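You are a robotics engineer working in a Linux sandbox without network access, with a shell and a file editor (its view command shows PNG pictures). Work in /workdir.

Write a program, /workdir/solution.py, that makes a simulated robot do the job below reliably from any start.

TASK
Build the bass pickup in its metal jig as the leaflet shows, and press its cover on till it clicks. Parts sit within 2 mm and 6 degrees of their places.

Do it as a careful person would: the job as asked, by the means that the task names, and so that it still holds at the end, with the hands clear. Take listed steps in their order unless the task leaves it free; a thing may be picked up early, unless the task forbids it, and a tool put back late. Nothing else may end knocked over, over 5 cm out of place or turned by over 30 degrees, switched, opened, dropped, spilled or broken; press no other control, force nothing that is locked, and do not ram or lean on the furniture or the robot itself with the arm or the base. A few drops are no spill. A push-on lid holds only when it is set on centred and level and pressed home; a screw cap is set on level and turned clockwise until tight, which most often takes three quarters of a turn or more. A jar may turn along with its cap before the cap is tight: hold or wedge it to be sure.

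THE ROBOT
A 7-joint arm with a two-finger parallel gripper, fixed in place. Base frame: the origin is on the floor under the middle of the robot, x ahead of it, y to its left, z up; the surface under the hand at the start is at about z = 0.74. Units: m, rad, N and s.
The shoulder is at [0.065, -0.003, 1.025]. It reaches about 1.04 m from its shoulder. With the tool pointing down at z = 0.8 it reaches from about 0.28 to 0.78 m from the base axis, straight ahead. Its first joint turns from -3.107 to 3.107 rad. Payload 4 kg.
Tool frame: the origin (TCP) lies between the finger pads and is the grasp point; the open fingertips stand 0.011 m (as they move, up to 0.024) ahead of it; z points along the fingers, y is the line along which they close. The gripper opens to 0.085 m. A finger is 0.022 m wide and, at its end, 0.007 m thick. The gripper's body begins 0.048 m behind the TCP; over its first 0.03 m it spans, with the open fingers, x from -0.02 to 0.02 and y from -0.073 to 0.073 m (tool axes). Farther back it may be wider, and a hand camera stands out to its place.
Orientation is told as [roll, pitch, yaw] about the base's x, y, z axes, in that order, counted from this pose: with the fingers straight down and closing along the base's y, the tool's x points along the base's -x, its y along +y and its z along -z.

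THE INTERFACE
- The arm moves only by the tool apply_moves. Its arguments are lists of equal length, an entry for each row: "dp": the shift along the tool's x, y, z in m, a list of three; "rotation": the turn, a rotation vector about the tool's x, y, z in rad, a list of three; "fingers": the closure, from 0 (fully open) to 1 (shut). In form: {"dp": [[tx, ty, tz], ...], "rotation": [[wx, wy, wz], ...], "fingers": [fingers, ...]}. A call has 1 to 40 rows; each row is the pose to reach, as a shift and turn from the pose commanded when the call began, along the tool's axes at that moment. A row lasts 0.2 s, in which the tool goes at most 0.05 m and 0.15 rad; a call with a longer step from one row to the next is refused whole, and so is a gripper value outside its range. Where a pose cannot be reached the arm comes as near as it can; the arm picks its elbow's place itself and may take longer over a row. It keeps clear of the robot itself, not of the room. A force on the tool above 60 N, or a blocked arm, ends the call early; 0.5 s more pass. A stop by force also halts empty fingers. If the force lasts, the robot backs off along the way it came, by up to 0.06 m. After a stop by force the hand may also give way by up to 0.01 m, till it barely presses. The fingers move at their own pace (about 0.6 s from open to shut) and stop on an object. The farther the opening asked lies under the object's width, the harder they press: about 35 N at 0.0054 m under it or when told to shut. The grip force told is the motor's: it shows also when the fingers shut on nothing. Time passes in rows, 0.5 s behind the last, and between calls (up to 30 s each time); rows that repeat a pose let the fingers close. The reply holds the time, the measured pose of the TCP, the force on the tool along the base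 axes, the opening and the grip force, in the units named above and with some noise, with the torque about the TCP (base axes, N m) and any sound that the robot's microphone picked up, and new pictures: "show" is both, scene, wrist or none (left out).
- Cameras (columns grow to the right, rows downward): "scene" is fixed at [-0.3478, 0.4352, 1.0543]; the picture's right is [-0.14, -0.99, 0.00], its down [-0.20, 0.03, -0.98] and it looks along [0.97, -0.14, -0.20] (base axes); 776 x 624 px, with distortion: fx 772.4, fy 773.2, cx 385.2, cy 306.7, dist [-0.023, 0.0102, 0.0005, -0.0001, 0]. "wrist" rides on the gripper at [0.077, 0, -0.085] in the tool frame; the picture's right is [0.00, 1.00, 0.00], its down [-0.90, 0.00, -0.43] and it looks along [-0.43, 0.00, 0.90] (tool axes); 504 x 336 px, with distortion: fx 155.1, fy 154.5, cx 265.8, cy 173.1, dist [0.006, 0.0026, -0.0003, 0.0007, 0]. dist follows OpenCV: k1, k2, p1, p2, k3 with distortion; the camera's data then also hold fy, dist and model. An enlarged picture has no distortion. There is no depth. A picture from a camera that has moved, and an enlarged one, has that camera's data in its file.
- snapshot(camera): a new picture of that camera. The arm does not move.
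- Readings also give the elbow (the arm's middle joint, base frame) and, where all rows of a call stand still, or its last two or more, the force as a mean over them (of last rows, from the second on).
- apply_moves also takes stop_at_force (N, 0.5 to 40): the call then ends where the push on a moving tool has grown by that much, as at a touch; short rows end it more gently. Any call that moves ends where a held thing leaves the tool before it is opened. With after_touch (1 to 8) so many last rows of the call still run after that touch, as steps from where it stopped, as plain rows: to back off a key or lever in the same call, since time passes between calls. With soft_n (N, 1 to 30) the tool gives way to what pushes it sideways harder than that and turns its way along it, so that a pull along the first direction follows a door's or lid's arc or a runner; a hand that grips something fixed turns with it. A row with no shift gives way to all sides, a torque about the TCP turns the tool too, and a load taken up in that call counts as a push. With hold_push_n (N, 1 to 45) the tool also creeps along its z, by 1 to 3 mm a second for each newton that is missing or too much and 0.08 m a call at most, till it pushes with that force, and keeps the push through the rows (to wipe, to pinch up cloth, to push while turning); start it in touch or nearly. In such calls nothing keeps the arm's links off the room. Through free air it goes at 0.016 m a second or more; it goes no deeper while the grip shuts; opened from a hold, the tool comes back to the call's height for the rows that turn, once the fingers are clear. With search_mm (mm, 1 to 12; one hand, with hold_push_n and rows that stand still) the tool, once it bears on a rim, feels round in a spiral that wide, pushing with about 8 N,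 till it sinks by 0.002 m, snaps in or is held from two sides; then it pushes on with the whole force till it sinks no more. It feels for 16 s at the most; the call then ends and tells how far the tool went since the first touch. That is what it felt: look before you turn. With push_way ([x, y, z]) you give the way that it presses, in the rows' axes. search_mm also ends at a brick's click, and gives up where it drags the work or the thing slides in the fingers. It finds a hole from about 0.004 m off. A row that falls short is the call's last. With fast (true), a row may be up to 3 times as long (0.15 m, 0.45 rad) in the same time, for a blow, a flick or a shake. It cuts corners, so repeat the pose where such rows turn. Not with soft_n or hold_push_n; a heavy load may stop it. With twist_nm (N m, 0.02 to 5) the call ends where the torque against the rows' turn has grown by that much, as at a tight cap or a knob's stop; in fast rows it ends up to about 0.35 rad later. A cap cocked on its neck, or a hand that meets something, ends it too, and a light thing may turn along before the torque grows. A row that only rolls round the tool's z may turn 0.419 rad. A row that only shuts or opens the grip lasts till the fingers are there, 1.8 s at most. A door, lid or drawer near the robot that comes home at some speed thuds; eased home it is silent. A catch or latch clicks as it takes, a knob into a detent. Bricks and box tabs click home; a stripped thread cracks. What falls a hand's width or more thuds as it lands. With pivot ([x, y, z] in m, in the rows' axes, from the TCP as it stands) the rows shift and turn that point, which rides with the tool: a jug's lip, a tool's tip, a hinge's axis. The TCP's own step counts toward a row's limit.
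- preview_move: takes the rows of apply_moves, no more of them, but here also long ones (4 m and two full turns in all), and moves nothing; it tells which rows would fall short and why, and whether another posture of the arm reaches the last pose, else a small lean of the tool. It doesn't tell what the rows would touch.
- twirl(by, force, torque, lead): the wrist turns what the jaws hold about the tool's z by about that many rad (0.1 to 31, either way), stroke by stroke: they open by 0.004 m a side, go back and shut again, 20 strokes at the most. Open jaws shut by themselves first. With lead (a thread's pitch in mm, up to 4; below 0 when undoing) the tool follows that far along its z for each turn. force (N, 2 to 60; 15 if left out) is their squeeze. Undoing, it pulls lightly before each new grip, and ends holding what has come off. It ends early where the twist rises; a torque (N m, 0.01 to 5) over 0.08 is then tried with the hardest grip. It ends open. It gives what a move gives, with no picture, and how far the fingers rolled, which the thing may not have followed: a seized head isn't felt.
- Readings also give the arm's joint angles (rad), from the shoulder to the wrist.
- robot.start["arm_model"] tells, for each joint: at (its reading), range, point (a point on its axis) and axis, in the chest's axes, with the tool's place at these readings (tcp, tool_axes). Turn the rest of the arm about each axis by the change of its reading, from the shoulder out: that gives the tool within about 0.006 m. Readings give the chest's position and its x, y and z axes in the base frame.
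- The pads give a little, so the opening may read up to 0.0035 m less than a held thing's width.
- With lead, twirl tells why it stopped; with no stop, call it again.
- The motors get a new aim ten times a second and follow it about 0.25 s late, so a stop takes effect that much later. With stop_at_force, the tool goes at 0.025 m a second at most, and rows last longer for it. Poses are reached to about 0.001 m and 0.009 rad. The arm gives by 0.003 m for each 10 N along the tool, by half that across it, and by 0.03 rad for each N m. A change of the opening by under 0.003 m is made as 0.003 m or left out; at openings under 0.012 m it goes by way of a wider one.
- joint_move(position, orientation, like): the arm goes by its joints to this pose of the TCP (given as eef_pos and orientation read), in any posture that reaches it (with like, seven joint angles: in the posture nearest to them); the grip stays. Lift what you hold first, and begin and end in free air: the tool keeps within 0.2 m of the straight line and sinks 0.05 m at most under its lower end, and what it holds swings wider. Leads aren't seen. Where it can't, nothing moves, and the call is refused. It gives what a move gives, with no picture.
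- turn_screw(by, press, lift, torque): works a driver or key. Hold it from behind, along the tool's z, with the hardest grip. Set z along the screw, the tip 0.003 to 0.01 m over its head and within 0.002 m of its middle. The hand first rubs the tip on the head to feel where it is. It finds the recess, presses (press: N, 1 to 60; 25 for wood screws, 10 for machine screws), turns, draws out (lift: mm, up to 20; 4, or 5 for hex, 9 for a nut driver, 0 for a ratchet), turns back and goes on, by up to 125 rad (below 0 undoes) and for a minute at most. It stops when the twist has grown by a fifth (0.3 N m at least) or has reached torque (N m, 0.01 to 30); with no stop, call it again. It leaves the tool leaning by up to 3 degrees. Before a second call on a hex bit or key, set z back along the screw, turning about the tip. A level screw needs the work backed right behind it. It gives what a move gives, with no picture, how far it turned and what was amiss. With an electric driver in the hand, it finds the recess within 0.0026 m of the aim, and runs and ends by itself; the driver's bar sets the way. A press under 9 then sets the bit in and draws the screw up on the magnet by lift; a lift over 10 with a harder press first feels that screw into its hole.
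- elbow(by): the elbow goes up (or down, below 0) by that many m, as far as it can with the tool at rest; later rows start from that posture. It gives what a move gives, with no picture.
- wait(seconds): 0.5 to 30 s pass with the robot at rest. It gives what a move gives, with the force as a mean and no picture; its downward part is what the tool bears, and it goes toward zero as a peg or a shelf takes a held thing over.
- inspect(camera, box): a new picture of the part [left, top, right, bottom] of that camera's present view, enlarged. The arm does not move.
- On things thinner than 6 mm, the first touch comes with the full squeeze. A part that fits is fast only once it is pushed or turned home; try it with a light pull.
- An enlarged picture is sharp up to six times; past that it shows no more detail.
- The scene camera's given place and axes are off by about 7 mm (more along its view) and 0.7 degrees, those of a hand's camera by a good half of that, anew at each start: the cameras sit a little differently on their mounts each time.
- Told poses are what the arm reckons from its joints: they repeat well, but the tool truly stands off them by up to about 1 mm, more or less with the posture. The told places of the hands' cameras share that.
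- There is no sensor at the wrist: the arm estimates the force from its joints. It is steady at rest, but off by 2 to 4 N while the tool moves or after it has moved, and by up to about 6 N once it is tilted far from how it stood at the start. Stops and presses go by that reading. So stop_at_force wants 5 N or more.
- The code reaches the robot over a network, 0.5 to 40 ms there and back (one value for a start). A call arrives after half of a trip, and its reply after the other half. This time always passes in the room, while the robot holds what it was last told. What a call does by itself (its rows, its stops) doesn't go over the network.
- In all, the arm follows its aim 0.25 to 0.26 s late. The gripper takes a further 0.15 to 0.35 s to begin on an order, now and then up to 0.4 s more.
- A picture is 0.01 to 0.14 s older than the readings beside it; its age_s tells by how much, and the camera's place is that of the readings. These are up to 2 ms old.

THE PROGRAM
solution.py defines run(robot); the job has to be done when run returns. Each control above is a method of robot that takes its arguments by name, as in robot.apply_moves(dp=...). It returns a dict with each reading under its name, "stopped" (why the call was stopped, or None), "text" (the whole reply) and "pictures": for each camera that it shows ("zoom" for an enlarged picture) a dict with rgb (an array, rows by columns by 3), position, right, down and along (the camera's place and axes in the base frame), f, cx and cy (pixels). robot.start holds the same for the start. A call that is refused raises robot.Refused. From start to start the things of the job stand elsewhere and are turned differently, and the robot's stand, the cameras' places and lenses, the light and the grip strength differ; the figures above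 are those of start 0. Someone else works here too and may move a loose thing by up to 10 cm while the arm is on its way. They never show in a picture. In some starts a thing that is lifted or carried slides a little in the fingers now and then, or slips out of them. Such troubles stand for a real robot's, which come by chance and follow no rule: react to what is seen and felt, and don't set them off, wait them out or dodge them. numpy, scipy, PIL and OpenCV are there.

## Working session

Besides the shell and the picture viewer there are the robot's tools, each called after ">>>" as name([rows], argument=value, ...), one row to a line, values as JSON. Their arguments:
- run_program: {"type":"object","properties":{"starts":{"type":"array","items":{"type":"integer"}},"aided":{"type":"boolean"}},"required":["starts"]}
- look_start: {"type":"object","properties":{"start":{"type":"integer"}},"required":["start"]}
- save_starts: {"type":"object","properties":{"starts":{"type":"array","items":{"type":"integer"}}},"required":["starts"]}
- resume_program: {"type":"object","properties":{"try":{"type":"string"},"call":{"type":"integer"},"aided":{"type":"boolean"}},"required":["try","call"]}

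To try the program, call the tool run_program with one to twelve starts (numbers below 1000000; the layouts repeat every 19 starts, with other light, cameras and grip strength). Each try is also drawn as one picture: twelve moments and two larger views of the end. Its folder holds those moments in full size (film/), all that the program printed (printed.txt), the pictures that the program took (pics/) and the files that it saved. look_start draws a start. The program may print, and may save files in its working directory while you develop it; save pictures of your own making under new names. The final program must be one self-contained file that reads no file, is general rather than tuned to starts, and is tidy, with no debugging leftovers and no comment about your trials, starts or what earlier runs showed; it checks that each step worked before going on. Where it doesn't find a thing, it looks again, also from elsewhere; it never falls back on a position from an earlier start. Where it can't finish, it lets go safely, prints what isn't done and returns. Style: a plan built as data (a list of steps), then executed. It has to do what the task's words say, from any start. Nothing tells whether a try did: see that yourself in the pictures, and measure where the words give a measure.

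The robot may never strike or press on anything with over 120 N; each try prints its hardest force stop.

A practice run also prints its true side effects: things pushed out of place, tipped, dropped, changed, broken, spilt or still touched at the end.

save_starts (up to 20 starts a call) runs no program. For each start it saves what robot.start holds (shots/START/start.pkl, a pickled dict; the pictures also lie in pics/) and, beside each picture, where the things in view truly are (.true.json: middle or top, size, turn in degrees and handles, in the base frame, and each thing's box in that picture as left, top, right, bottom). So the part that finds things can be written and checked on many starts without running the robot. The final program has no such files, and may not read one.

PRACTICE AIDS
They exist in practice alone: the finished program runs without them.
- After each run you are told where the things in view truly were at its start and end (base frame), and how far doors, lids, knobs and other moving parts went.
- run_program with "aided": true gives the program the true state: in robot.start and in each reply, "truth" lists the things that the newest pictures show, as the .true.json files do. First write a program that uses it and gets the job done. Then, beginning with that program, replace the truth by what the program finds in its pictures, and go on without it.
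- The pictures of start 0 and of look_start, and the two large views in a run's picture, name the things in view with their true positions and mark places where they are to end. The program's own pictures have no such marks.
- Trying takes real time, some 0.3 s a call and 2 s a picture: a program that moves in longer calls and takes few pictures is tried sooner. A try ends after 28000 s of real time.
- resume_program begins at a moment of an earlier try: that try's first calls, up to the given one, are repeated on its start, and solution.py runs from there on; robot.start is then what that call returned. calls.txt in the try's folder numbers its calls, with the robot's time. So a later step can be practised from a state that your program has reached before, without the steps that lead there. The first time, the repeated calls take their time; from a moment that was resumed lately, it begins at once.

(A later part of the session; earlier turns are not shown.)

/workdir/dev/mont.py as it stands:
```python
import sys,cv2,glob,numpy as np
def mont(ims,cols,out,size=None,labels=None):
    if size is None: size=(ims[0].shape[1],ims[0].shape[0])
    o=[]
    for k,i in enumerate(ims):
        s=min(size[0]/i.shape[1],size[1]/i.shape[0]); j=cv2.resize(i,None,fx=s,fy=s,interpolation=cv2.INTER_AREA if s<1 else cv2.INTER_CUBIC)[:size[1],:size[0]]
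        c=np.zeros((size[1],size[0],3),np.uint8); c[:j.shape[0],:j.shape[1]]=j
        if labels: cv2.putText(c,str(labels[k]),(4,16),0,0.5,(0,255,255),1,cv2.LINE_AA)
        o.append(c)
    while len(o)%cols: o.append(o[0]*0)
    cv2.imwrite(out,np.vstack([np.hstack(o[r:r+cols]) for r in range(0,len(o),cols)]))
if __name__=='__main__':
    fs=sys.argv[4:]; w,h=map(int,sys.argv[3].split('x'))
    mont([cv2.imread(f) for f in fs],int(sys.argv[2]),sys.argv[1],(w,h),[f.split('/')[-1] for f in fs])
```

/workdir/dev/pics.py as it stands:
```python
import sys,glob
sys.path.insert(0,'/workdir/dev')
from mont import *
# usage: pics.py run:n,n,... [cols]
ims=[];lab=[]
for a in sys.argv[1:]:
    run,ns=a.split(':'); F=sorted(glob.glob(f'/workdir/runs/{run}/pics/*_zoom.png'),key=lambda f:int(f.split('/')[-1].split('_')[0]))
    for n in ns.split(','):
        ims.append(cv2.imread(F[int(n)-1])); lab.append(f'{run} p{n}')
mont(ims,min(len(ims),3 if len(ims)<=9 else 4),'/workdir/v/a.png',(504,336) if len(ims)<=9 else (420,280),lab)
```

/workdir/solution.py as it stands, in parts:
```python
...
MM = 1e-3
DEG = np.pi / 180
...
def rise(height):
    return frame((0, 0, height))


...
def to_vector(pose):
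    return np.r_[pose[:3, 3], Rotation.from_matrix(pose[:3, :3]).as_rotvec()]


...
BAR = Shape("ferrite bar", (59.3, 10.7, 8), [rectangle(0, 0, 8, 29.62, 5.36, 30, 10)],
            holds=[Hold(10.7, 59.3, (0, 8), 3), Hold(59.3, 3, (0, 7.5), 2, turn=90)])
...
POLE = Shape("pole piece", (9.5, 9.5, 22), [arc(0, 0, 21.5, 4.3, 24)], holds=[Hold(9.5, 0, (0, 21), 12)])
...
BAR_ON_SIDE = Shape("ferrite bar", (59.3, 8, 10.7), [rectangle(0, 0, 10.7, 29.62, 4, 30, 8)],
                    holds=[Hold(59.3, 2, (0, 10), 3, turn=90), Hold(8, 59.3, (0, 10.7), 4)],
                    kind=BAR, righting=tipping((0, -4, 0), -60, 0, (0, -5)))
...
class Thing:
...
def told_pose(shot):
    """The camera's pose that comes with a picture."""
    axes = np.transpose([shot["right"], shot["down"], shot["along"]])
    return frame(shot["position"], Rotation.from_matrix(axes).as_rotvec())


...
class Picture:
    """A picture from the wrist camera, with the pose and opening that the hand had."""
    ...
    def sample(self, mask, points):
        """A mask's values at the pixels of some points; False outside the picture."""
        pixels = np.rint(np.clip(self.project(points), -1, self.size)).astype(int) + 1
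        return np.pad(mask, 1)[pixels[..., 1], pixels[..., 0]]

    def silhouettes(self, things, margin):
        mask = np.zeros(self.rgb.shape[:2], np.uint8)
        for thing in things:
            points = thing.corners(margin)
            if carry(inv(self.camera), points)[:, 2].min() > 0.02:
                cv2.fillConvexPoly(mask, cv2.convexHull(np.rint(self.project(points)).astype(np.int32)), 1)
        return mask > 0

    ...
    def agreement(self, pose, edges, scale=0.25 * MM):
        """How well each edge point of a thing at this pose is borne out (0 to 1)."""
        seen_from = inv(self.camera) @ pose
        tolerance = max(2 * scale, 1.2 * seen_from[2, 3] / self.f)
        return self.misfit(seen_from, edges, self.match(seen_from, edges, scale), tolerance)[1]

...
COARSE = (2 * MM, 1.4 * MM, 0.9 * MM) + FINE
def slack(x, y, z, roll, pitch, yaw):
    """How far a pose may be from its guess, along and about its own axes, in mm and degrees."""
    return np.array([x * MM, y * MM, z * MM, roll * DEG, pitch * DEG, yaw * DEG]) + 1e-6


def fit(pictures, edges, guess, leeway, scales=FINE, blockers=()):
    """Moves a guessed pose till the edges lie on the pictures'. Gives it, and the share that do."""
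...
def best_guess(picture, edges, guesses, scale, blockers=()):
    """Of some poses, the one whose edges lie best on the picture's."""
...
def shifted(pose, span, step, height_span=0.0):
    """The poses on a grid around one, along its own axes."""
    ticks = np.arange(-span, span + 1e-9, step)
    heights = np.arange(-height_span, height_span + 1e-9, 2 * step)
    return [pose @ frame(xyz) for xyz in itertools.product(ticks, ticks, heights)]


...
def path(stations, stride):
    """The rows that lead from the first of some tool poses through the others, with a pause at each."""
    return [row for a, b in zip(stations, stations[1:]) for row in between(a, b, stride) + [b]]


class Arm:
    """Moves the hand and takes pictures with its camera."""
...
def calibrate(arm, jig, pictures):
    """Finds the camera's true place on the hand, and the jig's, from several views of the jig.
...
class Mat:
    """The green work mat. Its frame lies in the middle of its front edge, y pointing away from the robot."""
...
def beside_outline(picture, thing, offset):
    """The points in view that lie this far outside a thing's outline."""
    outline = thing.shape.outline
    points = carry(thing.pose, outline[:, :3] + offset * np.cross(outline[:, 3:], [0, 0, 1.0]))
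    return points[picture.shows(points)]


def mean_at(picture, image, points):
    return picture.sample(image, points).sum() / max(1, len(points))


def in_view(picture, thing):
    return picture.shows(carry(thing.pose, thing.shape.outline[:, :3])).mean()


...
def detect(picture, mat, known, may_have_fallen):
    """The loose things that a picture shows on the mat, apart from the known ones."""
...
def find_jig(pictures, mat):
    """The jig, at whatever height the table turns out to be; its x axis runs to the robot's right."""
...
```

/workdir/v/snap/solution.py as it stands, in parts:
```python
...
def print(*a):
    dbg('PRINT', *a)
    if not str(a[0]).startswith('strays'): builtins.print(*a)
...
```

>>> run_program(starts=[89,90,91,92,93,94,95,96,97,98,1095,1023])

```text
start 89: the program ran to its end; ended at 592 s after 367 calls; force stops 0; side effects: none; picture: runs/042_start89/film.png
truly, at the start (base frame, m): brass baseplate middle [0.317, 0.767, 0.751], turned -143.0 degrees; grey ferrite bar middle [0.238, 0.448, 0.744], turned -59.0 degrees; wound bobbin middle [0.203, 0.561, 0.746], turned 49.0 degrees; wound bobbin middle [0.484, 0.581, 0.746], turned -178.0 degrees; steel pole piece middle [0.583, 0.488, 0.751], turned -14.0 degrees; steel pole piece middle [0.532, 0.443, 0.751], turned -62.0 degrees; steel pole piece middle [0.143, 0.567, 0.751], turned -126.0 degrees; steel pole piece middle [0.412, 0.247, 0.751], turned 0.0 degrees; steel pole piece middle [0.535, 0.539, 0.751], turned 89.0 degrees; steel pole piece middle [0.385, 0.662, 0.751], turned 104.0 degrees; steel pole piece middle [0.336, 0.62, 0.751], turned -111.0 degrees; steel pole piece middle [0.295, 0.596, 0.751], turned -13.0 degrees; cream bass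 pickup cover middle [0.314, 0.385, 0.751], turned 26.0 degrees; pole block middle [0.465, 0.359, 0.748], turned -45.0 degrees
truly, at the end (base frame, m): brass baseplate middle [0.398, 0.512, 0.769], turned -45.0 degrees; wound bobbin middle [0.406, 0.52, 0.775], turned 135.0 degrees; wound bobbin middle [0.39, 0.504, 0.775], turned 135.0 degrees; steel pole piece middle [0.411, 0.484, 0.772], turned -29.0 degrees; steel pole piece middle [0.427, 0.5, 0.772], turned -62.0 degrees; steel pole piece middle [0.37, 0.525, 0.772], turned 29.0 degrees; steel pole piece middle [0.4, 0.526, 0.772], turned -2.0 degrees; steel pole piece middle [0.397, 0.497, 0.772], turned 119.0 degrees; steel pole piece middle [0.383, 0.511, 0.772], turned 114.0 degrees; steel pole piece middle [0.386, 0.54, 0.772], turned -121.0 degrees; steel pole piece middle [0.413, 0.513, 0.772], turned 1.0 degrees; cream bass pickup cover middle [0.398, 0.512, 0.772], turned 135.0 degrees; pole block middle [0.465, 0.359, 0.748], turned -45.0 degrees
The pickup is built and its cover has clicked.

start 90: the program ran to its end; ended at 1014 s after 510 calls; force stops 0; side effects: none; picture: runs/042_start90/film.png
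truly, at the start (base frame, m): brass baseplate middle [0.266, 0.312, 0.751], turned 73.0 degrees; grey ferrite bar middle [0.456, 0.53, 0.744], turned -142.0 degrees; wound bobbin middle [0.259, 0.638, 0.746], turned 36.0 degrees; wound bobbin middle [0.202, 0.558, 0.746], turned 92.0 degrees; steel pole piece middle [0.342, 0.202, 0.751], turned -80.0 degrees; steel pole piece middle [0.225, 0.383, 0.751], turned -113.0 degrees; steel pole piece middle [0.616, 0.28, 0.751], turned 173.0 degrees; steel pole piece middle [0.626, 0.326, 0.751], turned -64.0 degrees; steel pole piece middle [0.202, 0.477, 0.751], turned -53.0 degrees; steel pole piece middle [0.357, 0.349, 0.751], turned 83.0 degrees; steel pole piece middle [0.529, 0.455, 0.751], turned 123.0 degrees; steel pole piece middle [0.324, 0.413, 0.751], turned 26.0 degrees; cream bass pickup cover middle [0.522, 0.213, 0.751], turned 145.0 degrees; pole block middle [0.43, 0.324, 0.748], turned -45.0 degrees
truly, at the end (base frame, m): brass baseplate middle [0.363, 0.476, 0.769], turned 135.0 degrees; wound bobbin middle [0.355, 0.469, 0.775], turned 135.0 degrees; wound bobbin middle [0.37, 0.484, 0.775], turned 135.0 degrees; steel pole piece middle [0.375, 0.449, 0.772], turned -96.0 degrees; steel pole piece middle [0.35, 0.505, 0.772], turned -110.0 degrees; steel pole piece middle [0.348, 0.476, 0.772], turned 180.0 degrees; steel pole piece middle [0.391, 0.464, 0.772], turned -57.0 degrees; steel pole piece middle [0.377, 0.478, 0.772], turned -50.0 degrees; steel pole piece middle [0.364, 0.491, 0.772], turned 92.0 degrees; steel pole piece middle [0.335, 0.489, 0.772], turned -124.0 degrees; steel pole piece middle [0.362, 0.462, 0.772], turned 91.0 degrees; cream bass pickup cover middle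 [0.363, 0.476, 0.772], turned 135.0 degrees; pole block middle [0.43, 0.324, 0.748], turned -45.0 degrees; bass pickup leaflet middle [0.614, 0.596, 0.873], turned -47.0 degrees
Trying to set in the ferrite bar: the fingers did not close on the ferrite bar.
Trying to set in the ferrite bar: the ferrite bar left the fingers.
Trying to set in the ferrite bar: the hand gets no good grip on the ferrite bar.
Trying to set in the ferrite bar: the hand gets no good grip on the ferrite bar.
Trying to set in pole 3 of the rear bobbin: the pole piece left the fingers.
The pickup is built and its cover has clicked.

start 91: the program ran to its end; ended at 580 s after 348 calls; force stops 0; side effects: none; picture: runs/042_start91/film.png
truly, at the start (base frame, m): brass baseplate middle [0.367, 0.475, 0.751], turned -156.0 degrees; grey ferrite bar middle [0.393, 0.168, 0.744], turned -6.0 degrees; wound bobbin middle [0.346, 0.608, 0.746], turned -82.0 degrees; wound bobbin middle [0.364, 0.294, 0.746], turned 138.0 degrees; steel pole piece middle [0.446, 0.239, 0.751], turned 154.0 degrees; steel pole piece middle [0.255, 0.378, 0.751], turned -158.0 degrees; steel pole piece middle [0.537, 0.33, 0.751], turned 111.0 degrees; steel pole piece middle [0.476, 0.074, 0.751], turned 168.0 degrees; steel pole piece middle [0.358, 0.368, 0.751], turned 156.0 degrees; steel pole piece middle [0.429, 0.212, 0.751], turned -37.0 degrees; steel pole piece middle [0.309, 0.37, 0.751], turned -107.0 degrees; steel pole piece middle [0.444, 0.285, 0.751], turned -100.0 degrees; cream bass pickup cover middle [0.657, 0.147, 0.751], turned 38.0 degrees; hand brush middle [0.085, 0.558, 0.889], turned -43.0 degrees; maple blank middle [0.073, 0.809, 0.862], turned -45.0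 degrees; black test lead middle [0.201, 0.824, 0.855]
truly, at the end (base frame, m): brass baseplate middle [0.469, 0.37, 0.769], turned -45.0 degrees; wound bobbin middle [0.461, 0.363, 0.775], turned 135.0 degrees; wound bobbin middle [0.477, 0.378, 0.775], turned 135.0 degrees; steel pole piece middle [0.468, 0.356, 0.772], turned 151.0 degrees; steel pole piece middle [0.454, 0.369, 0.772], turned -94.0 degrees; steel pole piece middle [0.44, 0.383, 0.772], turned 106.0 degrees; steel pole piece middle [0.497, 0.358, 0.772], turned -179.0 degrees; steel pole piece middle [0.47, 0.385, 0.772], turned 151.0 degrees; steel pole piece middle [0.481, 0.343, 0.772], turned 1.0 degrees; steel pole piece middle [0.484, 0.372, 0.772], turned -124.0 degrees; steel pole piece middle [0.457, 0.399, 0.772], turned -107.0 degrees; cream bass pickup cover middle [0.469, 0.37, 0.772], turned 135.0 degrees; pole block middle [0.536, 0.218, 0.748], turned -45.0 degrees; bass pickup leaflet middle [0.71, 0.489, 0.873], turned -57.0 degrees
The pickup is built and its cover has clicked.

start 92: the program ran to its end; ended at 663 s after 391 calls; force stops 0; side effects: none; picture: runs/042_start92/film.png
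truly, at the start (base frame, m): brass baseplate middle [0.338, 0.609, 0.751], turned 15.0 degrees; grey ferrite bar middle [0.271, 0.471, 0.744], turned 26.0 degrees; wound bobbin middle [0.206, 0.586, 0.746], turned -150.0 degrees; wound bobbin middle [0.362, 0.329, 0.746], turned -121.0 degrees; steel pole piece middle [0.559, 0.593, 0.751], turned 7.0 degrees; steel pole piece middle [0.218, 0.536, 0.751], turned 170.0 degrees; steel pole piece middle [0.678, 0.331, 0.751], turned 6.0 degrees; steel pole piece middle [0.464, 0.409, 0.751], turned 25.0 degrees; steel pole piece middle [0.645, 0.358, 0.751], turned 57.0 degrees; steel pole piece middle [0.556, 0.545, 0.751], turned -143.0 degrees; steel pole piece middle [0.649, 0.5, 0.751], turned 65.0 degrees; steel pole piece middle [0.383, 0.422, 0.751], turned -62.0 degrees; cream bass pickup cover middle [0.604, 0.465, 0.751], turned -36.0 degrees; hand brush middle [0.085, 0.7, 0.889], turned -43.0 degrees; pole block middle [0.536, 0.359, 0.748], turned -45.0 degrees
truly, at the end (base frame, m): brass baseplate middle [0.469, 0.512, 0.769], turned -45.0 degrees; wound bobbin middle [0.461, 0.504, 0.775], turned -45.0 degrees; wound bobbin middle [0.477, 0.52, 0.775], turned -45.0 degrees; steel pole piece middle [0.454, 0.511, 0.772], turned 29.0 degrees; steel pole piece middle [0.468, 0.497, 0.772], turned -27.0 degrees; steel pole piece middle [0.47, 0.526, 0.772], turned 0.0 degrees; steel pole piece middle [0.497, 0.5, 0.772], turned 32.0 degrees; steel pole piece middle [0.484, 0.513, 0.772], turned 63.0 degrees; steel pole piece middle [0.481, 0.484, 0.772], turned -118.0 degrees; steel pole piece middle [0.441, 0.524, 0.772], turned 61.0 degrees; steel pole piece middle [0.457, 0.54, 0.772], turned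 -58.0 degrees; cream bass pickup cover middle [0.469, 0.512, 0.772], turned -45.0 degrees; pole block middle [0.536, 0.359, 0.748], turned -45.0 degrees; bass pickup leaflet middle [0.666, 0.675, 0.873], turned -47.0 degrees
The pickup is built and its cover has clicked.

start 93: the program ran to its end; ended at 605 s after 359 calls; force stops 0; side effects: none; picture: runs/042_start93/film.png
truly, at the start (base frame, m): brass baseplate middle [0.375, 0.309, 0.751], turned -148.0 degrees; grey ferrite bar middle [0.266, 0.391, 0.744], turned -38.0 degrees; wound bobbin middle [0.456, 0.223, 0.746], turned 48.0 degrees; steel pole piece middle [0.49, 0.308, 0.751], turned 144.0 degrees; steel pole piece middle [0.3, 0.413, 0.751], turned 58.0 degrees; steel pole piece middle [0.61, 0.312, 0.751], turned 92.0 degrees; steel pole piece middle [0.654, 0.373, 0.751], turned 23.0 degrees; steel pole piece middle [0.669, 0.181, 0.751], turned 48.0 degrees; steel pole piece middle [0.617, 0.375, 0.751], turned -175.0 degrees; steel pole piece middle [0.5, 0.14, 0.751], turned 60.0 degrees; steel pole piece middle [0.747, 0.2, 0.751], turned -68.0 degrees; cream bass pickup cover middle [0.7, 0.101, 0.751], turned -124.0 degrees; hand brush middle [0.156, 0.558, 0.889], turned -43.0 degrees; sponge middle [-0.052, 0.762, 0.866]; maple blank middle [0.144, 0.809, 0.862], turned -45.0 degrees; sanding block middle [0.007, 0.82, 0.865], turned -39.0 degrees
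truly, at the end (base frame, m): brass baseplate middle [0.54, 0.37, 0.769], turned -45.0 degrees; wound bobbin middle [0.547, 0.378, 0.775], turned 135.0 degrees; wound bobbin middle [0.532, 0.363, 0.775], turned -45.0 degrees; steel pole piece middle [0.554, 0.372, 0.772], turned 150.0 degrees; steel pole piece middle [0.538, 0.356, 0.772], turned 147.0 degrees; steel pole piece middle [0.568, 0.358, 0.772], turned 88.0 degrees; steel pole piece middle [0.552, 0.342, 0.772], turned 27.0 degrees; steel pole piece middle [0.541, 0.385, 0.772], turned 42.0 degrees; steel pole piece middle [0.512, 0.383, 0.772], turned -79.0 degrees; steel pole piece middle [0.527, 0.399, 0.772], turned 65.0 degrees; steel pole piece middle [0.525, 0.369, 0.772], turned -55.0 degrees; cream bass pickup cover middle [0.54, 0.37, 0.772], turned -45.0 degrees; pole block middle [0.607, 0.218, 0.748], turned -45.0 degrees
The pickup is built and its cover has clicked.

start 94: the program ran to its end; ended at 629 s after 389 calls; force stops 0; side effects: none; picture: runs/042_start94/film.png
truly, at the start (base frame, m): brass baseplate middle [0.538, 0.592, 0.751], turned 142.0 degrees; grey ferrite bar middle [0.333, 0.387, 0.744], turned -47.0 degrees; wound bobbin middle [0.25, 0.447, 0.746], turned -26.0 degrees; wound bobbin middle [0.318, 0.598, 0.746], turned -59.0 degrees; steel pole piece middle [0.696, 0.27, 0.751], turned 41.0 degrees; steel pole piece middle [0.653, 0.432, 0.751], turned 22.0 degrees; steel pole piece middle [0.595, 0.525, 0.751], turned 114.0 degrees; steel pole piece middle [0.662, 0.373, 0.751], turned -76.0 degrees; steel pole piece middle [0.355, 0.409, 0.751], turned -130.0 degrees; steel pole piece middle [0.423, 0.358, 0.751], turned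 18.0 degrees; steel pole piece middle [0.458, 0.567, 0.751], turned 73.0 degrees; steel pole piece middle [0.412, 0.291, 0.751], turned 121.0 degrees; cream bass pickup cover middle [0.49, 0.212, 0.751], turned 159.0 degrees; hand brush middle [0.12, 0.665, 0.889], turned -43.0 degrees
truly, at the end (base frame, m): brass baseplate middle [0.504, 0.476, 0.769], turned 135.0 degrees; wound bobbin middle [0.512, 0.484, 0.775], turned 136.0 degrees; wound bobbin middle [0.496, 0.469, 0.775], turned 136.0 degrees; steel pole piece middle [0.517, 0.448, 0.772], turned 26.0 degrees; steel pole piece middle [0.489, 0.475, 0.772], turned -8.0 degrees; steel pole piece middle [0.476, 0.488, 0.772], turned -175.0 degrees; steel pole piece middle [0.503, 0.462, 0.772], turned -1.0 degrees; steel pole piece middle [0.519, 0.478, 0.772], turned -122.0 degrees; steel pole piece middle [0.532, 0.464, 0.772], turned 32.0 degrees; steel pole piece middle [0.505, 0.491, 0.772], turned 61.0 degrees; steel pole piece middle [0.491, 0.504, 0.772], turned 124.0 degrees; cream bass pickup cover middle [0.504, 0.476, 0.772], turned 135.0 degrees; pole block middle [0.571, 0.324, 0.748], turned -45.0 degrees
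Trying to set in the rear bobbin: the bobbin left the fingers.
Trying to set in the rear bobbin: the bobbin left the fingers.
The pickup is built and its cover has clicked.

start 95: the program ran to its end; ended at 503 s after 335 calls; force stops 0; side effects: none; picture: runs/042_start95/film.png
truly, at the start (base frame, m): brass baseplate middle [0.452, 0.611, 0.751], turned -157.0 degrees; grey ferrite bar middle [0.387, 0.45, 0.744], turned 131.0 degrees; wound bobbin middle [0.365, 0.357, 0.746], turned 36.0 degrees; wound bobbin middle [0.341, 0.559, 0.746], turned -169.0 degrees; steel pole piece middle [0.321, 0.38, 0.751], turned -56.0 degrees; steel pole piece middle [0.674, 0.422, 0.751], turned 147.0 degrees; steel pole piece middle [0.566, 0.556, 0.751], turned -130.0 degrees; steel pole piece middle [0.543, 0.524, 0.751], turned 120.0 degrees; steel pole piece middle [0.457, 0.404, 0.751], turned 81.0 degrees; steel pole piece middle [0.593, 0.197, 0.751], turned 175.0 degrees; steel pole piece middle [0.681, 0.25, 0.751], turned -70.0 degrees; steel pole piece middle [0.39, 0.526, 0.751], turned -66.0 degrees; cream bass pickup cover middle [0.442, 0.305, 0.751], turned -134.0 degrees; pole block middle [0.571, 0.324, 0.748], turned -45.0 degrees
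truly, at the end (base frame, m): brass baseplate middle [0.504, 0.477, 0.769], turned -45.0 degrees; wound bobbin middle [0.512, 0.485, 0.775], turned 135.0 degrees; wound bobbin middle [0.496, 0.469, 0.775], turned -45.0 degrees; steel pole piece middle [0.492, 0.505, 0.772], turned -55.0 degrees; steel pole piece middle [0.503, 0.462, 0.772], turned -156.0 degrees; steel pole piece middle [0.49, 0.476, 0.772], turned -59.0 degrees; steel pole piece middle [0.476, 0.489, 0.772], turned -144.0 degrees; steel pole piece middle [0.505, 0.492, 0.772], turned 90.0 degrees; steel pole piece middle [0.517, 0.449, 0.772], turned 177.0 degrees; steel pole piece middle [0.532, 0.465, 0.772], turned -71.0 degrees; steel pole piece middle [0.519, 0.478, 0.772], turned -66.0 degrees; cream bass pickup cover middle [0.504, 0.477, 0.772], turned -45.0 degrees; pole block middle [0.571, 0.324, 0.748], turned -45.0 degrees
The pickup is built and its cover has clicked.

start 96: the program ran to its end; ended at 561 s after 367 calls; force stops 0; side effects: none; picture: runs/042_start96/film.png
truly, at the start (base frame, m): brass baseplate middle [0.523, 0.547, 0.751], turned 111.0 degrees; grey ferrite bar middle [0.451, 0.448, 0.744], turned 152.0 degrees; wound bobbin middle [0.382, 0.511, 0.746], turned -37.0 degrees; wound bobbin middle [0.517, 0.292, 0.746], turned 117.0 degrees; steel pole piece middle [0.351, 0.433, 0.751], turned 52.0 degrees; steel pole piece middle [0.487, 0.496, 0.751], turned 157.0 degrees; steel pole piece middle [0.464, 0.366, 0.751], turned -108.0 degrees; steel pole piece middle [0.419, 0.359, 0.751], turned -21.0 degrees; steel pole piece middle [0.464, 0.204, 0.751], turned -107.0 degrees; steel pole piece middle [0.668, 0.148, 0.751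], turned -134.0 degrees; steel pole piece middle [0.405, 0.397, 0.751], turned -167.0 degrees; steel pole piece middle [0.581, 0.109, 0.751], turned 40.0 degrees; cream bass pickup cover middle [0.761, 0.323, 0.751], turned -44.0 degrees; hand brush middle [0.191, 0.594, 0.889], turned -43.0 degrees; pole block middle [0.642, 0.253, 0.748], turned -45.0 degrees
truly, at the end (base frame, m): brass baseplate middle [0.575, 0.406, 0.769], turned 135.0 degrees; wound bobbin middle [0.567, 0.398, 0.775], turned 135.0 degrees; wound bobbin middle [0.583, 0.414, 0.775], turned 135.0 degrees; steel pole piece middle [0.547, 0.418, 0.772], turned -152.0 degrees; steel pole piece middle [0.56, 0.404, 0.772], turned 147.0 degrees; steel pole piece middle [0.589, 0.407, 0.772], turned -116.0 degrees; steel pole piece middle [0.574, 0.391, 0.772], turned -21.0 degrees; steel pole piece middle [0.576, 0.421, 0.772], turned -109.0 degrees; steel pole piece middle [0.562, 0.434, 0.772], turned -122.0 degrees; steel pole piece middle [0.603, 0.394, 0.772], turned -178.0 degrees; steel pole piece middle [0.587, 0.378, 0.772], turned 45.0 degrees; cream bass pickup cover middle [0.575, 0.406, 0.772], turned -45.0 degrees; pole block middle [0.642, 0.253, 0.748], turned -45.0 degrees
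Trying to set in pole 3 of the front bobbin: the pole piece left the fingers.
The pickup is built and its cover has clicked.

start 97: the program ran to its end; ended at 604 s after 384 calls; force stops 0; side effects: none; picture: runs/042_start97/film.png
truly, at the start (base frame, m): brass baseplate middle [0.546, 0.573, 0.751], turned -41.0 degrees; grey ferrite bar middle [0.268, 0.653, 0.744], turned -88.0 degrees; wound bobbin middle [0.387, 0.327, 0.746], turned -46.0 degrees; wound bobbin middle [0.301, 0.59, 0.746], turned 45.0 degrees; steel pole piece middle [0.346, 0.549, 0.751], turned -53.0 degrees; steel pole piece middle [0.342, 0.498, 0.751], turned 88.0 degrees; steel pole piece middle [0.671, 0.458, 0.751], turned 25.0 degrees; steel pole piece middle [0.57, 0.477, 0.751], turned 146.0 degrees; steel pole piece middle [0.226, 0.431, 0.751], turned -82.0 degrees; steel pole piece middle [0.356, 0.41, 0.751], turned -85.0 degrees; steel pole piece middle [0.365, 0.579, 0.751], turned 143.0 degrees; steel pole piece middle [0.379, 0.619, 0.751], turned -28.0 degrees; cream bass pickup cover middle [0.633, 0.262, 0.751], turned -143.0 degrees; pole block middle [0.536, 0.359, 0.748], turned -45.0 degrees
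truly, at the end (base frame, m): brass baseplate middle [0.469, 0.512, 0.769], turned -45.0 degrees; wound bobbin middle [0.477, 0.52, 0.775], turned -45.0 degrees; wound bobbin middle [0.461, 0.504, 0.775], turned 135.0 degrees; steel pole piece middle [0.457, 0.54, 0.772], turned -55.0 degrees; steel pole piece middle [0.481, 0.484, 0.772], turned 93.0 degrees; steel pole piece middle [0.441, 0.524, 0.772], turned 28.0 degrees; steel pole piece middle [0.497, 0.5, 0.772], turned 154.0 degrees; steel pole piece middle [0.454, 0.511, 0.772], turned -47.0 degrees; steel pole piece middle [0.483, 0.513, 0.772], turned -97.0 degrees; steel pole piece middle [0.468, 0.498, 0.772], turned 146.0 degrees; steel pole piece middle [0.47, 0.527, 0.772], turned -28.0 degrees; cream bass pickup cover middle [0.469, 0.512, 0.772], turned -45.0 degrees; pole block middle [0.536, 0.359, 0.748], turned -45.0 degrees; bass pickup leaflet middle [0.7, 0.643, 0.873], turned -40.0 degrees
The pickup is built and its cover has clicked.

start 98: the program ran to its end; ended at 560 s after 351 calls; force stops 0; side effects: none; picture: runs/042_start98/film.png
truly, at the start (base frame, m): brass baseplate middle [0.458, 0.582, 0.751], turned -32.0 degrees; grey ferrite bar middle [0.591, 0.433, 0.744], turned -63.0 degrees; wound bobbin middle [0.381, 0.41, 0.746], turned 137.0 degrees; wound bobbin middle [0.315, 0.369, 0.746], turned -175.0 degrees; steel pole piece middle [0.64, 0.356, 0.751], turned -1.0 degrees; steel pole piece middle [0.255, 0.386, 0.751], turned 172.0 degrees; steel pole piece middle [0.319, 0.553, 0.751], turned -95.0 degrees; steel pole piece middle [0.468, 0.33, 0.751], turned -116.0 degrees; steel pole piece middle [0.458, 0.262, 0.751], turned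 -176.0 degrees; steel pole piece middle [0.425, 0.299, 0.751], turned 101.0 degrees; steel pole piece middle [0.474, 0.296, 0.751], turned -147.0 degrees; steel pole piece middle [0.415, 0.344, 0.751], turned -74.0 degrees; cream bass pickup cover middle [0.703, 0.316, 0.751], turned -18.0 degrees; pole block middle [0.571, 0.253, 0.748], turned -45.0 degrees; hand brush middle [0.12, 0.594, 0.889], turned -43.0 degrees
truly, at the end (base frame, m): brass baseplate middle [0.504, 0.406, 0.769], turned -45.0 degrees; wound bobbin middle [0.497, 0.398, 0.775], turned 135.0 degrees; wound bobbin middle [0.512, 0.413, 0.775], turned 135.0 degrees; steel pole piece middle [0.519, 0.407, 0.772], turned -1.0 degrees; steel pole piece middle [0.49, 0.405, 0.772], turned -90.0 degrees; steel pole piece middle [0.477, 0.418, 0.772], turned 90.0 degrees; steel pole piece middle [0.492, 0.434, 0.772], turned -124.0 degrees; steel pole piece middle [0.505, 0.42, 0.772], turned 180.0 degrees; steel pole piece middle [0.503, 0.391, 0.772], turned 86.0 degrees; steel pole piece middle [0.532, 0.393, 0.772], turned -154.0 degrees; steel pole piece middle [0.517, 0.378, 0.772], turned -69.0 degrees; cream bass pickup cover middle [0.504, 0.406, 0.772], turned -45.0 degrees; pole block middle [0.571, 0.253, 0.748], turned -45.0 degrees
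Trying to set in the baseplate: the baseplate left the fingers.
Trying to set in the baseplate: the baseplate is not seen in its seat.
The pickup is built and its cover has clicked.

start 1095: the program ran to its end; ended at 484 s after 333 calls; force stops 0; side effects: none; picture: runs/042_start1095/film.png
truly, at the start (base frame, m): brass baseplate middle [0.367, 0.631, 0.751], turned 22.0 degrees; grey ferrite bar middle [0.365, 0.332, 0.744], turned 121.0 degrees; wound bobbin middle [0.333, 0.457, 0.746], turned 150.0 degrees; wound bobbin middle [0.261, 0.389, 0.746], turned -67.0 degrees; steel pole piece middle [0.425, 0.546, 0.751], turned 135.0 degrees; steel pole piece middle [0.689, 0.371, 0.751], turned 77.0 degrees; steel pole piece middle [0.589, 0.386, 0.751], turned 34.0 degrees; steel pole piece middle [0.515, 0.523, 0.751], turned -2.0 degrees; steel pole piece middle [0.413, 0.355, 0.751], turned 59.0 degrees; steel pole piece middle [0.439, 0.301, 0.751], turned 65.0 degrees; steel pole piece middle [0.611, 0.487, 0.751], turned -43.0 degrees; steel pole piece middle [0.445, 0.181, 0.751], turned 123.0 degrees; cream bass pickup cover middle [0.604, 0.199, 0.751], turned 87.0 degrees; pole block middle [0.536, 0.289, 0.748], turned -45.0 degrees
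truly, at the end (base frame, m): brass baseplate middle [0.469, 0.441, 0.769], turned 135.0 degrees; wound bobbin middle [0.476, 0.449, 0.775], turned 135.0 degrees; wound bobbin middle [0.461, 0.433, 0.775], turned -45.0 degrees; steel pole piece middle [0.47, 0.456, 0.772], turned 124.0 degrees; steel pole piece middle [0.454, 0.44, 0.772], turned 65.0 degrees; steel pole piece middle [0.481, 0.413, 0.772], turned 32.0 degrees; steel pole piece middle [0.483, 0.443, 0.772], turned 1.0 degrees; steel pole piece middle [0.456, 0.469, 0.772], turned 63.0 degrees; steel pole piece middle [0.497, 0.429, 0.772], turned 59.0 degrees; steel pole piece middle [0.441, 0.453, 0.772], turned -86.0 degrees; steel pole piece middle [0.468, 0.427, 0.772], turned 119.0 degrees; cream bass pickup cover middle [0.469, 0.441, 0.772], turned 135.0 degrees; pole block middle [0.536, 0.289, 0.748], turned -45.0 degrees; bass pickup leaflet middle [0.694, 0.587, 0.873], turned -43.0 degrees
The pickup is built and its cover has clicked.

start 1023: the program ran to its end; ended at 696 s after 401 calls; force stops 0; side effects: none; picture: runs/042_start1023/film.png
truly, at the start (base frame, m): brass baseplate middle [0.338, 0.609, 0.751], turned 15.0 degrees; grey ferrite bar middle [0.271, 0.47, 0.744], turned 26.0 degrees; wound bobbin middle [0.206, 0.586, 0.746], turned -150.0 degrees; wound bobbin middle [0.362, 0.329, 0.746], turned -121.0 degrees; steel pole piece middle [0.56, 0.593, 0.751], turned 7.0 degrees; steel pole piece middle [0.218, 0.536, 0.751], turned 170.0 degrees; steel pole piece middle [0.678, 0.331, 0.751], turned 6.0 degrees; steel pole piece middle [0.464, 0.409, 0.751], turned 25.0 degrees; steel pole piece middle [0.645, 0.358, 0.751], turned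 57.0 degrees; steel pole piece middle [0.556, 0.545, 0.751], turned -143.0 degrees; steel pole piece middle [0.649, 0.5, 0.751], turned 65.0 degrees; steel pole piece middle [0.383, 0.422, 0.751], turned -62.0 degrees; cream bass pickup cover middle [0.605, 0.465, 0.751], turned -36.0 degrees; pole block middle [0.536, 0.359, 0.748], turned -45.0 degrees
truly, at the end (base frame, m): brass baseplate middle [0.469, 0.511, 0.769], turned -45.0 degrees; wound bobbin middle [0.461, 0.504, 0.775], turned -44.0 degrees; wound bobbin middle [0.477, 0.519, 0.775], turned -45.0 degrees; steel pole piece middle [0.454, 0.51, 0.772], turned 33.0 degrees; steel pole piece middle [0.468, 0.497, 0.772], turned -28.0 degrees; steel pole piece middle [0.484, 0.513, 0.772], turned -7.0 degrees; steel pole piece middle [0.497, 0.499, 0.772], turned 32.0 degrees; steel pole piece middle [0.47, 0.526, 0.772], turned 62.0 degrees; steel pole piece middle [0.482, 0.484, 0.772], turned -110.0 degrees; steel pole piece middle [0.441, 0.524, 0.772], turned 57.0 degrees; steel pole piece middle [0.456, 0.54, 0.772], turned -62.0 degrees; cream bass pickup cover middle [0.469, 0.511, 0.772], turned -45.0 degrees; pole block middle [0.536, 0.359, 0.748], turned -45.0 degrees; bass pickup leaflet middle [0.666, 0.674, 0.873], turned -47.0 degrees
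Trying to set in the ferrite bar: the ferrite bar left the fingers.
Trying to set in pole 4 of the front bobbin: pole 4 of the front bobbin does not go in.
The pickup is built and its cover has clicked.
```

```bash
cd /workdir && ls runs/042_start90/pics/*_zoom.png | wc -l; awk '$4=="inspect"{n++; printf "p%d@%d:%ds ", n,$1,$2}' runs/042_start90/calls.txt | cut -c400-1500; python3 dev/pics.py 042_start90:32,33,34,35,36,37,38,39,40,41,42,43,44,45,46,47
```

```text
135
6:158s p38@87:158s p39@88:158s p40@89:158s p41@90:158s p42@92:172s p43@102:187s p44@104:191s p45@106:194s p46@108:210s p47@111:215s p48@113:219s p49@115:223s p50@118:245s p51@121:252s p52@123:256s p53@126:260s p54@128:277s p55@131:283s p56@133:286s p57@135:290s p58@137:308s p59@141:315s p60@143:319s p61@145:323s p62@148:343s p63@151:351s p64@153:354s p65@155:358s p66@157:379s p67@160:385s p68@162:388s p69@164:392s p70@166:417s p71@170:426s p72@172:430s p73@174:434s p74@176:458s p75@180:465s p76@182:469s p77@184:473s p78@186:502s p79@199:544s p80@206:554s p81@208:556s p82@212:560s p83@219:570s p84@226:581s p85@228:582s p86@233:587s p87@240:598s p88@247:611s p89@249:612s p90@254:617s p91@261:630s p92@268:642s p93@270:643s p94@275:649s p95@282:661s p96@289:672s p97@291:673s p98@296:678s p99@303:691s p100@313:705s p101@315:709s p102@317:713s p103@319:728s p104@326:739s p105@328:740s p106@333:746s p107@340:758s p108@347:768s p109@349:770s p110@354:775s p111@361:788s p112@368:799s p113@370:801s p114@375:806s p115@383:819s p116@390:834s p117@392:836s p118@397:841s p119@404:853s p120@411:865s
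```

View /workdir/v/a.png

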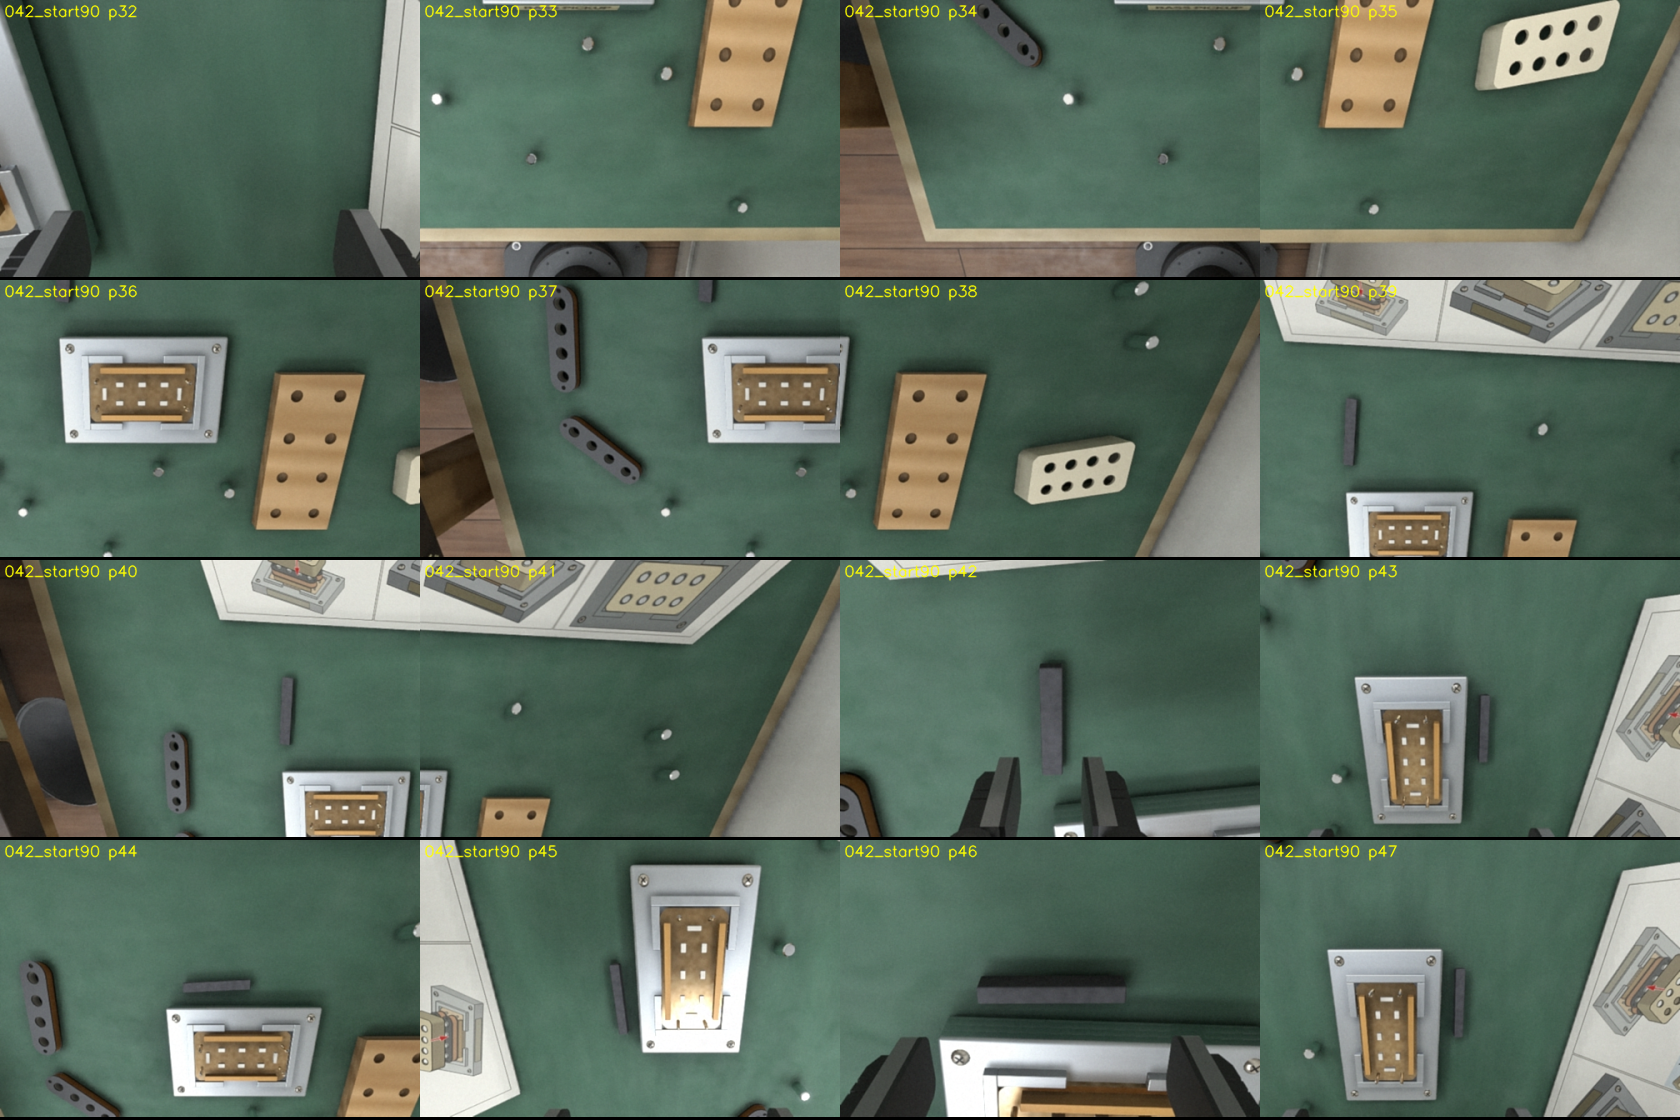

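```bash
cd /workdir && cat > dev/s4.py <<'E'
import sys,pickle,json,types,glob; sys.path[:0]=['/workdir','/workdir/dev']
from solution import *
import builtins; print=builtins.print
np.set_printoptions(precision=2,suppress=True,linewidth=200)
def sv(T):
    v=to_vector(T); return np.r_[v[:3]/MM,v[3:]/DEG]
def load(run):
    """rebuild pictures of a run without logs"""
    F=sorted(glob.glob(f'runs/{run}/pics/*_zoom.png'),key=lambda f:int(f.split('/')[-1].split('_')[0]))
    d=pickle.load(open('shots/74/start.pkl','rb')); arm=Arm(types.SimpleNamespace(start=d)); m0=arm.mount.copy()
    def pic(n,opening=0.085):
        s=json.load(open(F[n-1][:-3]+'json')); s['rgb']=cv2.imread(F[n-1])[...,::-1].copy()
        arm.pose=told_pose(s)@inv(m0); arm.opening=opening
        return Picture(s,arm)
    P=[pic(n) for n in range(1,27)]
    over=[p for p in P[:18] if p.f<160]; tiles=[p for p in P[:18] if p.f>160][:9]
    mat=Mat(over,0.74); jig=find_jig(tiles[3:]+tiles[:3],mat)
    views=[p for p in P[17:25] if in_view(p,jig)>0.6]+[t for t in tiles if in_view(t,jig)>0.6]
    jig.pose=rise(0.7398-jig.pose[2,3])@jig.pose
    calibrate(arm,jig,views); mat=Mat(over,jig.pose[2,3])
    return pic,mat,jig,over,tiles,len(F)
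def explain(picture,mat,shape,guess,known=()):
    guess=best_guess(picture,shape.edges,shifted(guess,3*MM,1.5*MM),0.8*MM)
    pose,quality=fit([picture],shape.edges,guess,slack(2,2,0.5,0,0,3),COARSE[1:])
    thing,green,light=Thing(shape,pose),mat.green(picture),picture.tones[...,0]
    inside,outside=beside_outline(picture,thing,-2*MM),beside_outline(picture,thing,4*MM)
    outside=outside[~picture.sample(picture.silhouettes([*known,thing],MM)&~green,outside)]
    ends=picture.agreement(pose,shape.outline[abs(shape.outline[:,4])>0.7]).mean()
    tone=mean_at(picture,light,inside)/(1e-6+mean_at(picture,light,outside))
    return f'{shape.size/MM} {sv(pose)} q {quality:.2f} ends {ends:.2f} tone {tone:.2f} view {in_view(picture,thing):.2f} gin {mean_at(picture,green,inside):.2f} gout {mean_at(picture,green,outside):.2f} n {len(outside)}'
if __name__=='__main__':
    pic,mat,jig,over,tiles,N=load('042_start90')
    print(sv(jig.pose),mat.least_tint)
    g=None
    for n in (43,44,45,46,50,54,58,62,66,70,74,78):
        p=pic(n,0.071 if n>45 else 0.085)
        f=[t for t in detect(p,mat,[jig],{POLE,BAR}) if t.shape.kind is BAR]
        print(n,[(t.shape.size/MM,sv(t.pose)) for t in f])
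        g=f[0].pose if f and g is None else g
        if n in (44,46,50,78):
            for s in (BAR,BAR_ON_SIDE): print('    ',explain(p,mat,s,g,[jig]))
    p=pic(46,0.071); im=p.rgb.copy(); im[~mat.green(p)]//=2; im[~mat.green(p),0]+=100
    cv2.imwrite('v/a.png',np.hstack([p.rgb,im])[...,::-1])
E
python3 dev/s4.py
```

```text
[363.28 475.22 739.8    0.     0.   -45.07] 0.15036467
43 [(array([59.3,  8. , 10.7]), array([390.1 , 536.14, 739.98,  -0.  ,   0.  , 137.48]))]
44 [(array([59.3,  8. , 10.7]), array([389.92, 536.16, 739.88,  -0.  ,  -0.  , 137.4 ]))]
     [59.3 10.7  8. ] [390.76 537.23 740.33  -0.     0.   137.22] q 0.62 ends 0.40 tone 1.05 view 1.00 gin 0.38 gout 1.00 n 80
     [59.3  8.  10.7] [389.92 536.16 740.03  -0.     0.   137.37] q 0.83 ends 0.77 tone 1.20 view 1.00 gin 0.00 gout 1.00 n 76
45 [(array([59.3,  8. , 10.7]), array([390.22, 536.43, 739.96,   0.  ,   0.  , 137.41]))]
46 []
     [59.3 10.7  8. ] [390.41 535.95 740.03  -0.     0.   137.42] q 0.49 ends 0.39 tone 1.06 view 1.00 gin 0.00 gout 1.00 n 80
     [59.3  8.  10.7] [389.96 536.15 740.04  -0.     0.   137.36] q 0.68 ends 0.84 tone 1.22 view 1.00 gin 0.00 gout 1.00 n 47
50 []
     [59.3 10.7  8. ] [391.79 537.53 739.98  -0.     0.   137.53] q 0.45 ends 0.32 tone 1.05 view 1.00 gin 0.42 gout 1.00 n 80
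     [59.3  8.  10.7] [390.19 536.72 740.14  -0.     0.   137.41] q 0.60 ends 0.69 tone 1.17 view 1.00 gin 0.00 gout 1.00 n 76
54 []
58 []
62 []
66 []
70 []
74 [(array([59.3,  8. , 10.7]), array([389.93, 536.3 , 739.89,  -0.  ,  -0.  , 137.8 ]))]
78 [(array([59.3,  8. , 10.7]), array([390.12, 536.15, 739.92,  -0.  ,  -0.  , 137.68]))]
     [59.3 10.7  8. ] [390.63 535.9  740.    -0.     0.   137.44] q 0.46 ends 0.32 tone 1.06 view 1.00 gin 0.00 gout 1.00 n 80
     [59.3  8.  10.7] [390.17 536.19 740.06  -0.     0.   137.52] q 0.70 ends 0.82 tone 1.21 view 1.00 gin 0.00 gout 1.00 n 47
```

View /workdir/v/a.png

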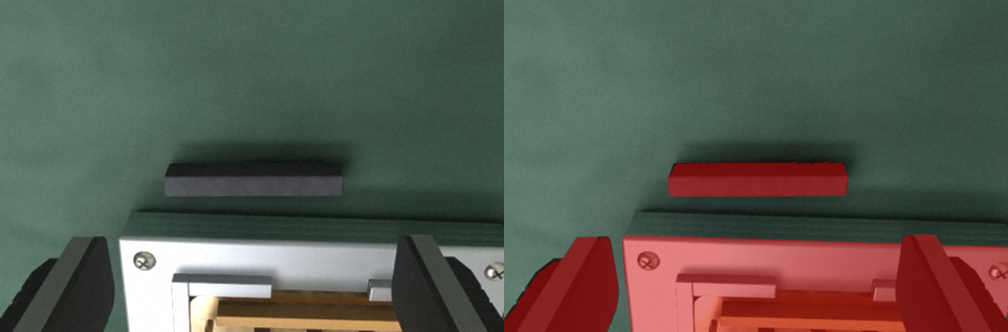

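```bash
cd /workdir && N=$(ls runs/042_start1023/pics/*_zoom.png | wc -l); echo $N; python3 dev/pics.py 042_start1023:$(seq -s, $((N-15)) $((N-4))); tail -75 runs/042_start1023/calls.txt | awk '{printf "%s:%s%s ",$1,$2,($4=="inspect"?"*":"")}'
```

```text
90
327:584.0 328:584.1* 329:589.0 330:590.1 331:592.3 332:593.8 333:595.7 334:598.5 335:599.6 336:602.0 337:603.5 338:605.1 339:606.4 340:610.1 341:611.7 342:611.8* 343:614.3 344:615.4 345:617.5 346:619.5 347:621.4 348:624.4 349:624.4* 350:625.6 351:625.7* 352:627.0 353:632.5 354:633.8 355:634.9 356:635.0* 357:636.2 358:636.2* 359:637.5 360:638.6 361:640.0 362:641.5 363:641.5* 364:643.2 365:645.3 366:646.2 367:647.6 368:650.0 369:651.8 370:651.8* 371:654.5 372:655.6 373:657.7 374:659.3 375:661.2 376:663.4 377:663.4* 378:664.4 379:664.5* 380:665.8 381:667.5 382:667.6* 383:669.0 384:670.5 385:670.6* 386:672.4 387:673.9 388:675.3 389:676.6 390:677.9 391:679.3 392:680.6 393:682.0 394:683.3 395:684.6 396:686.0 397:687.3 398:689.0 399:690.4 400:694.0 401:696.0 
```

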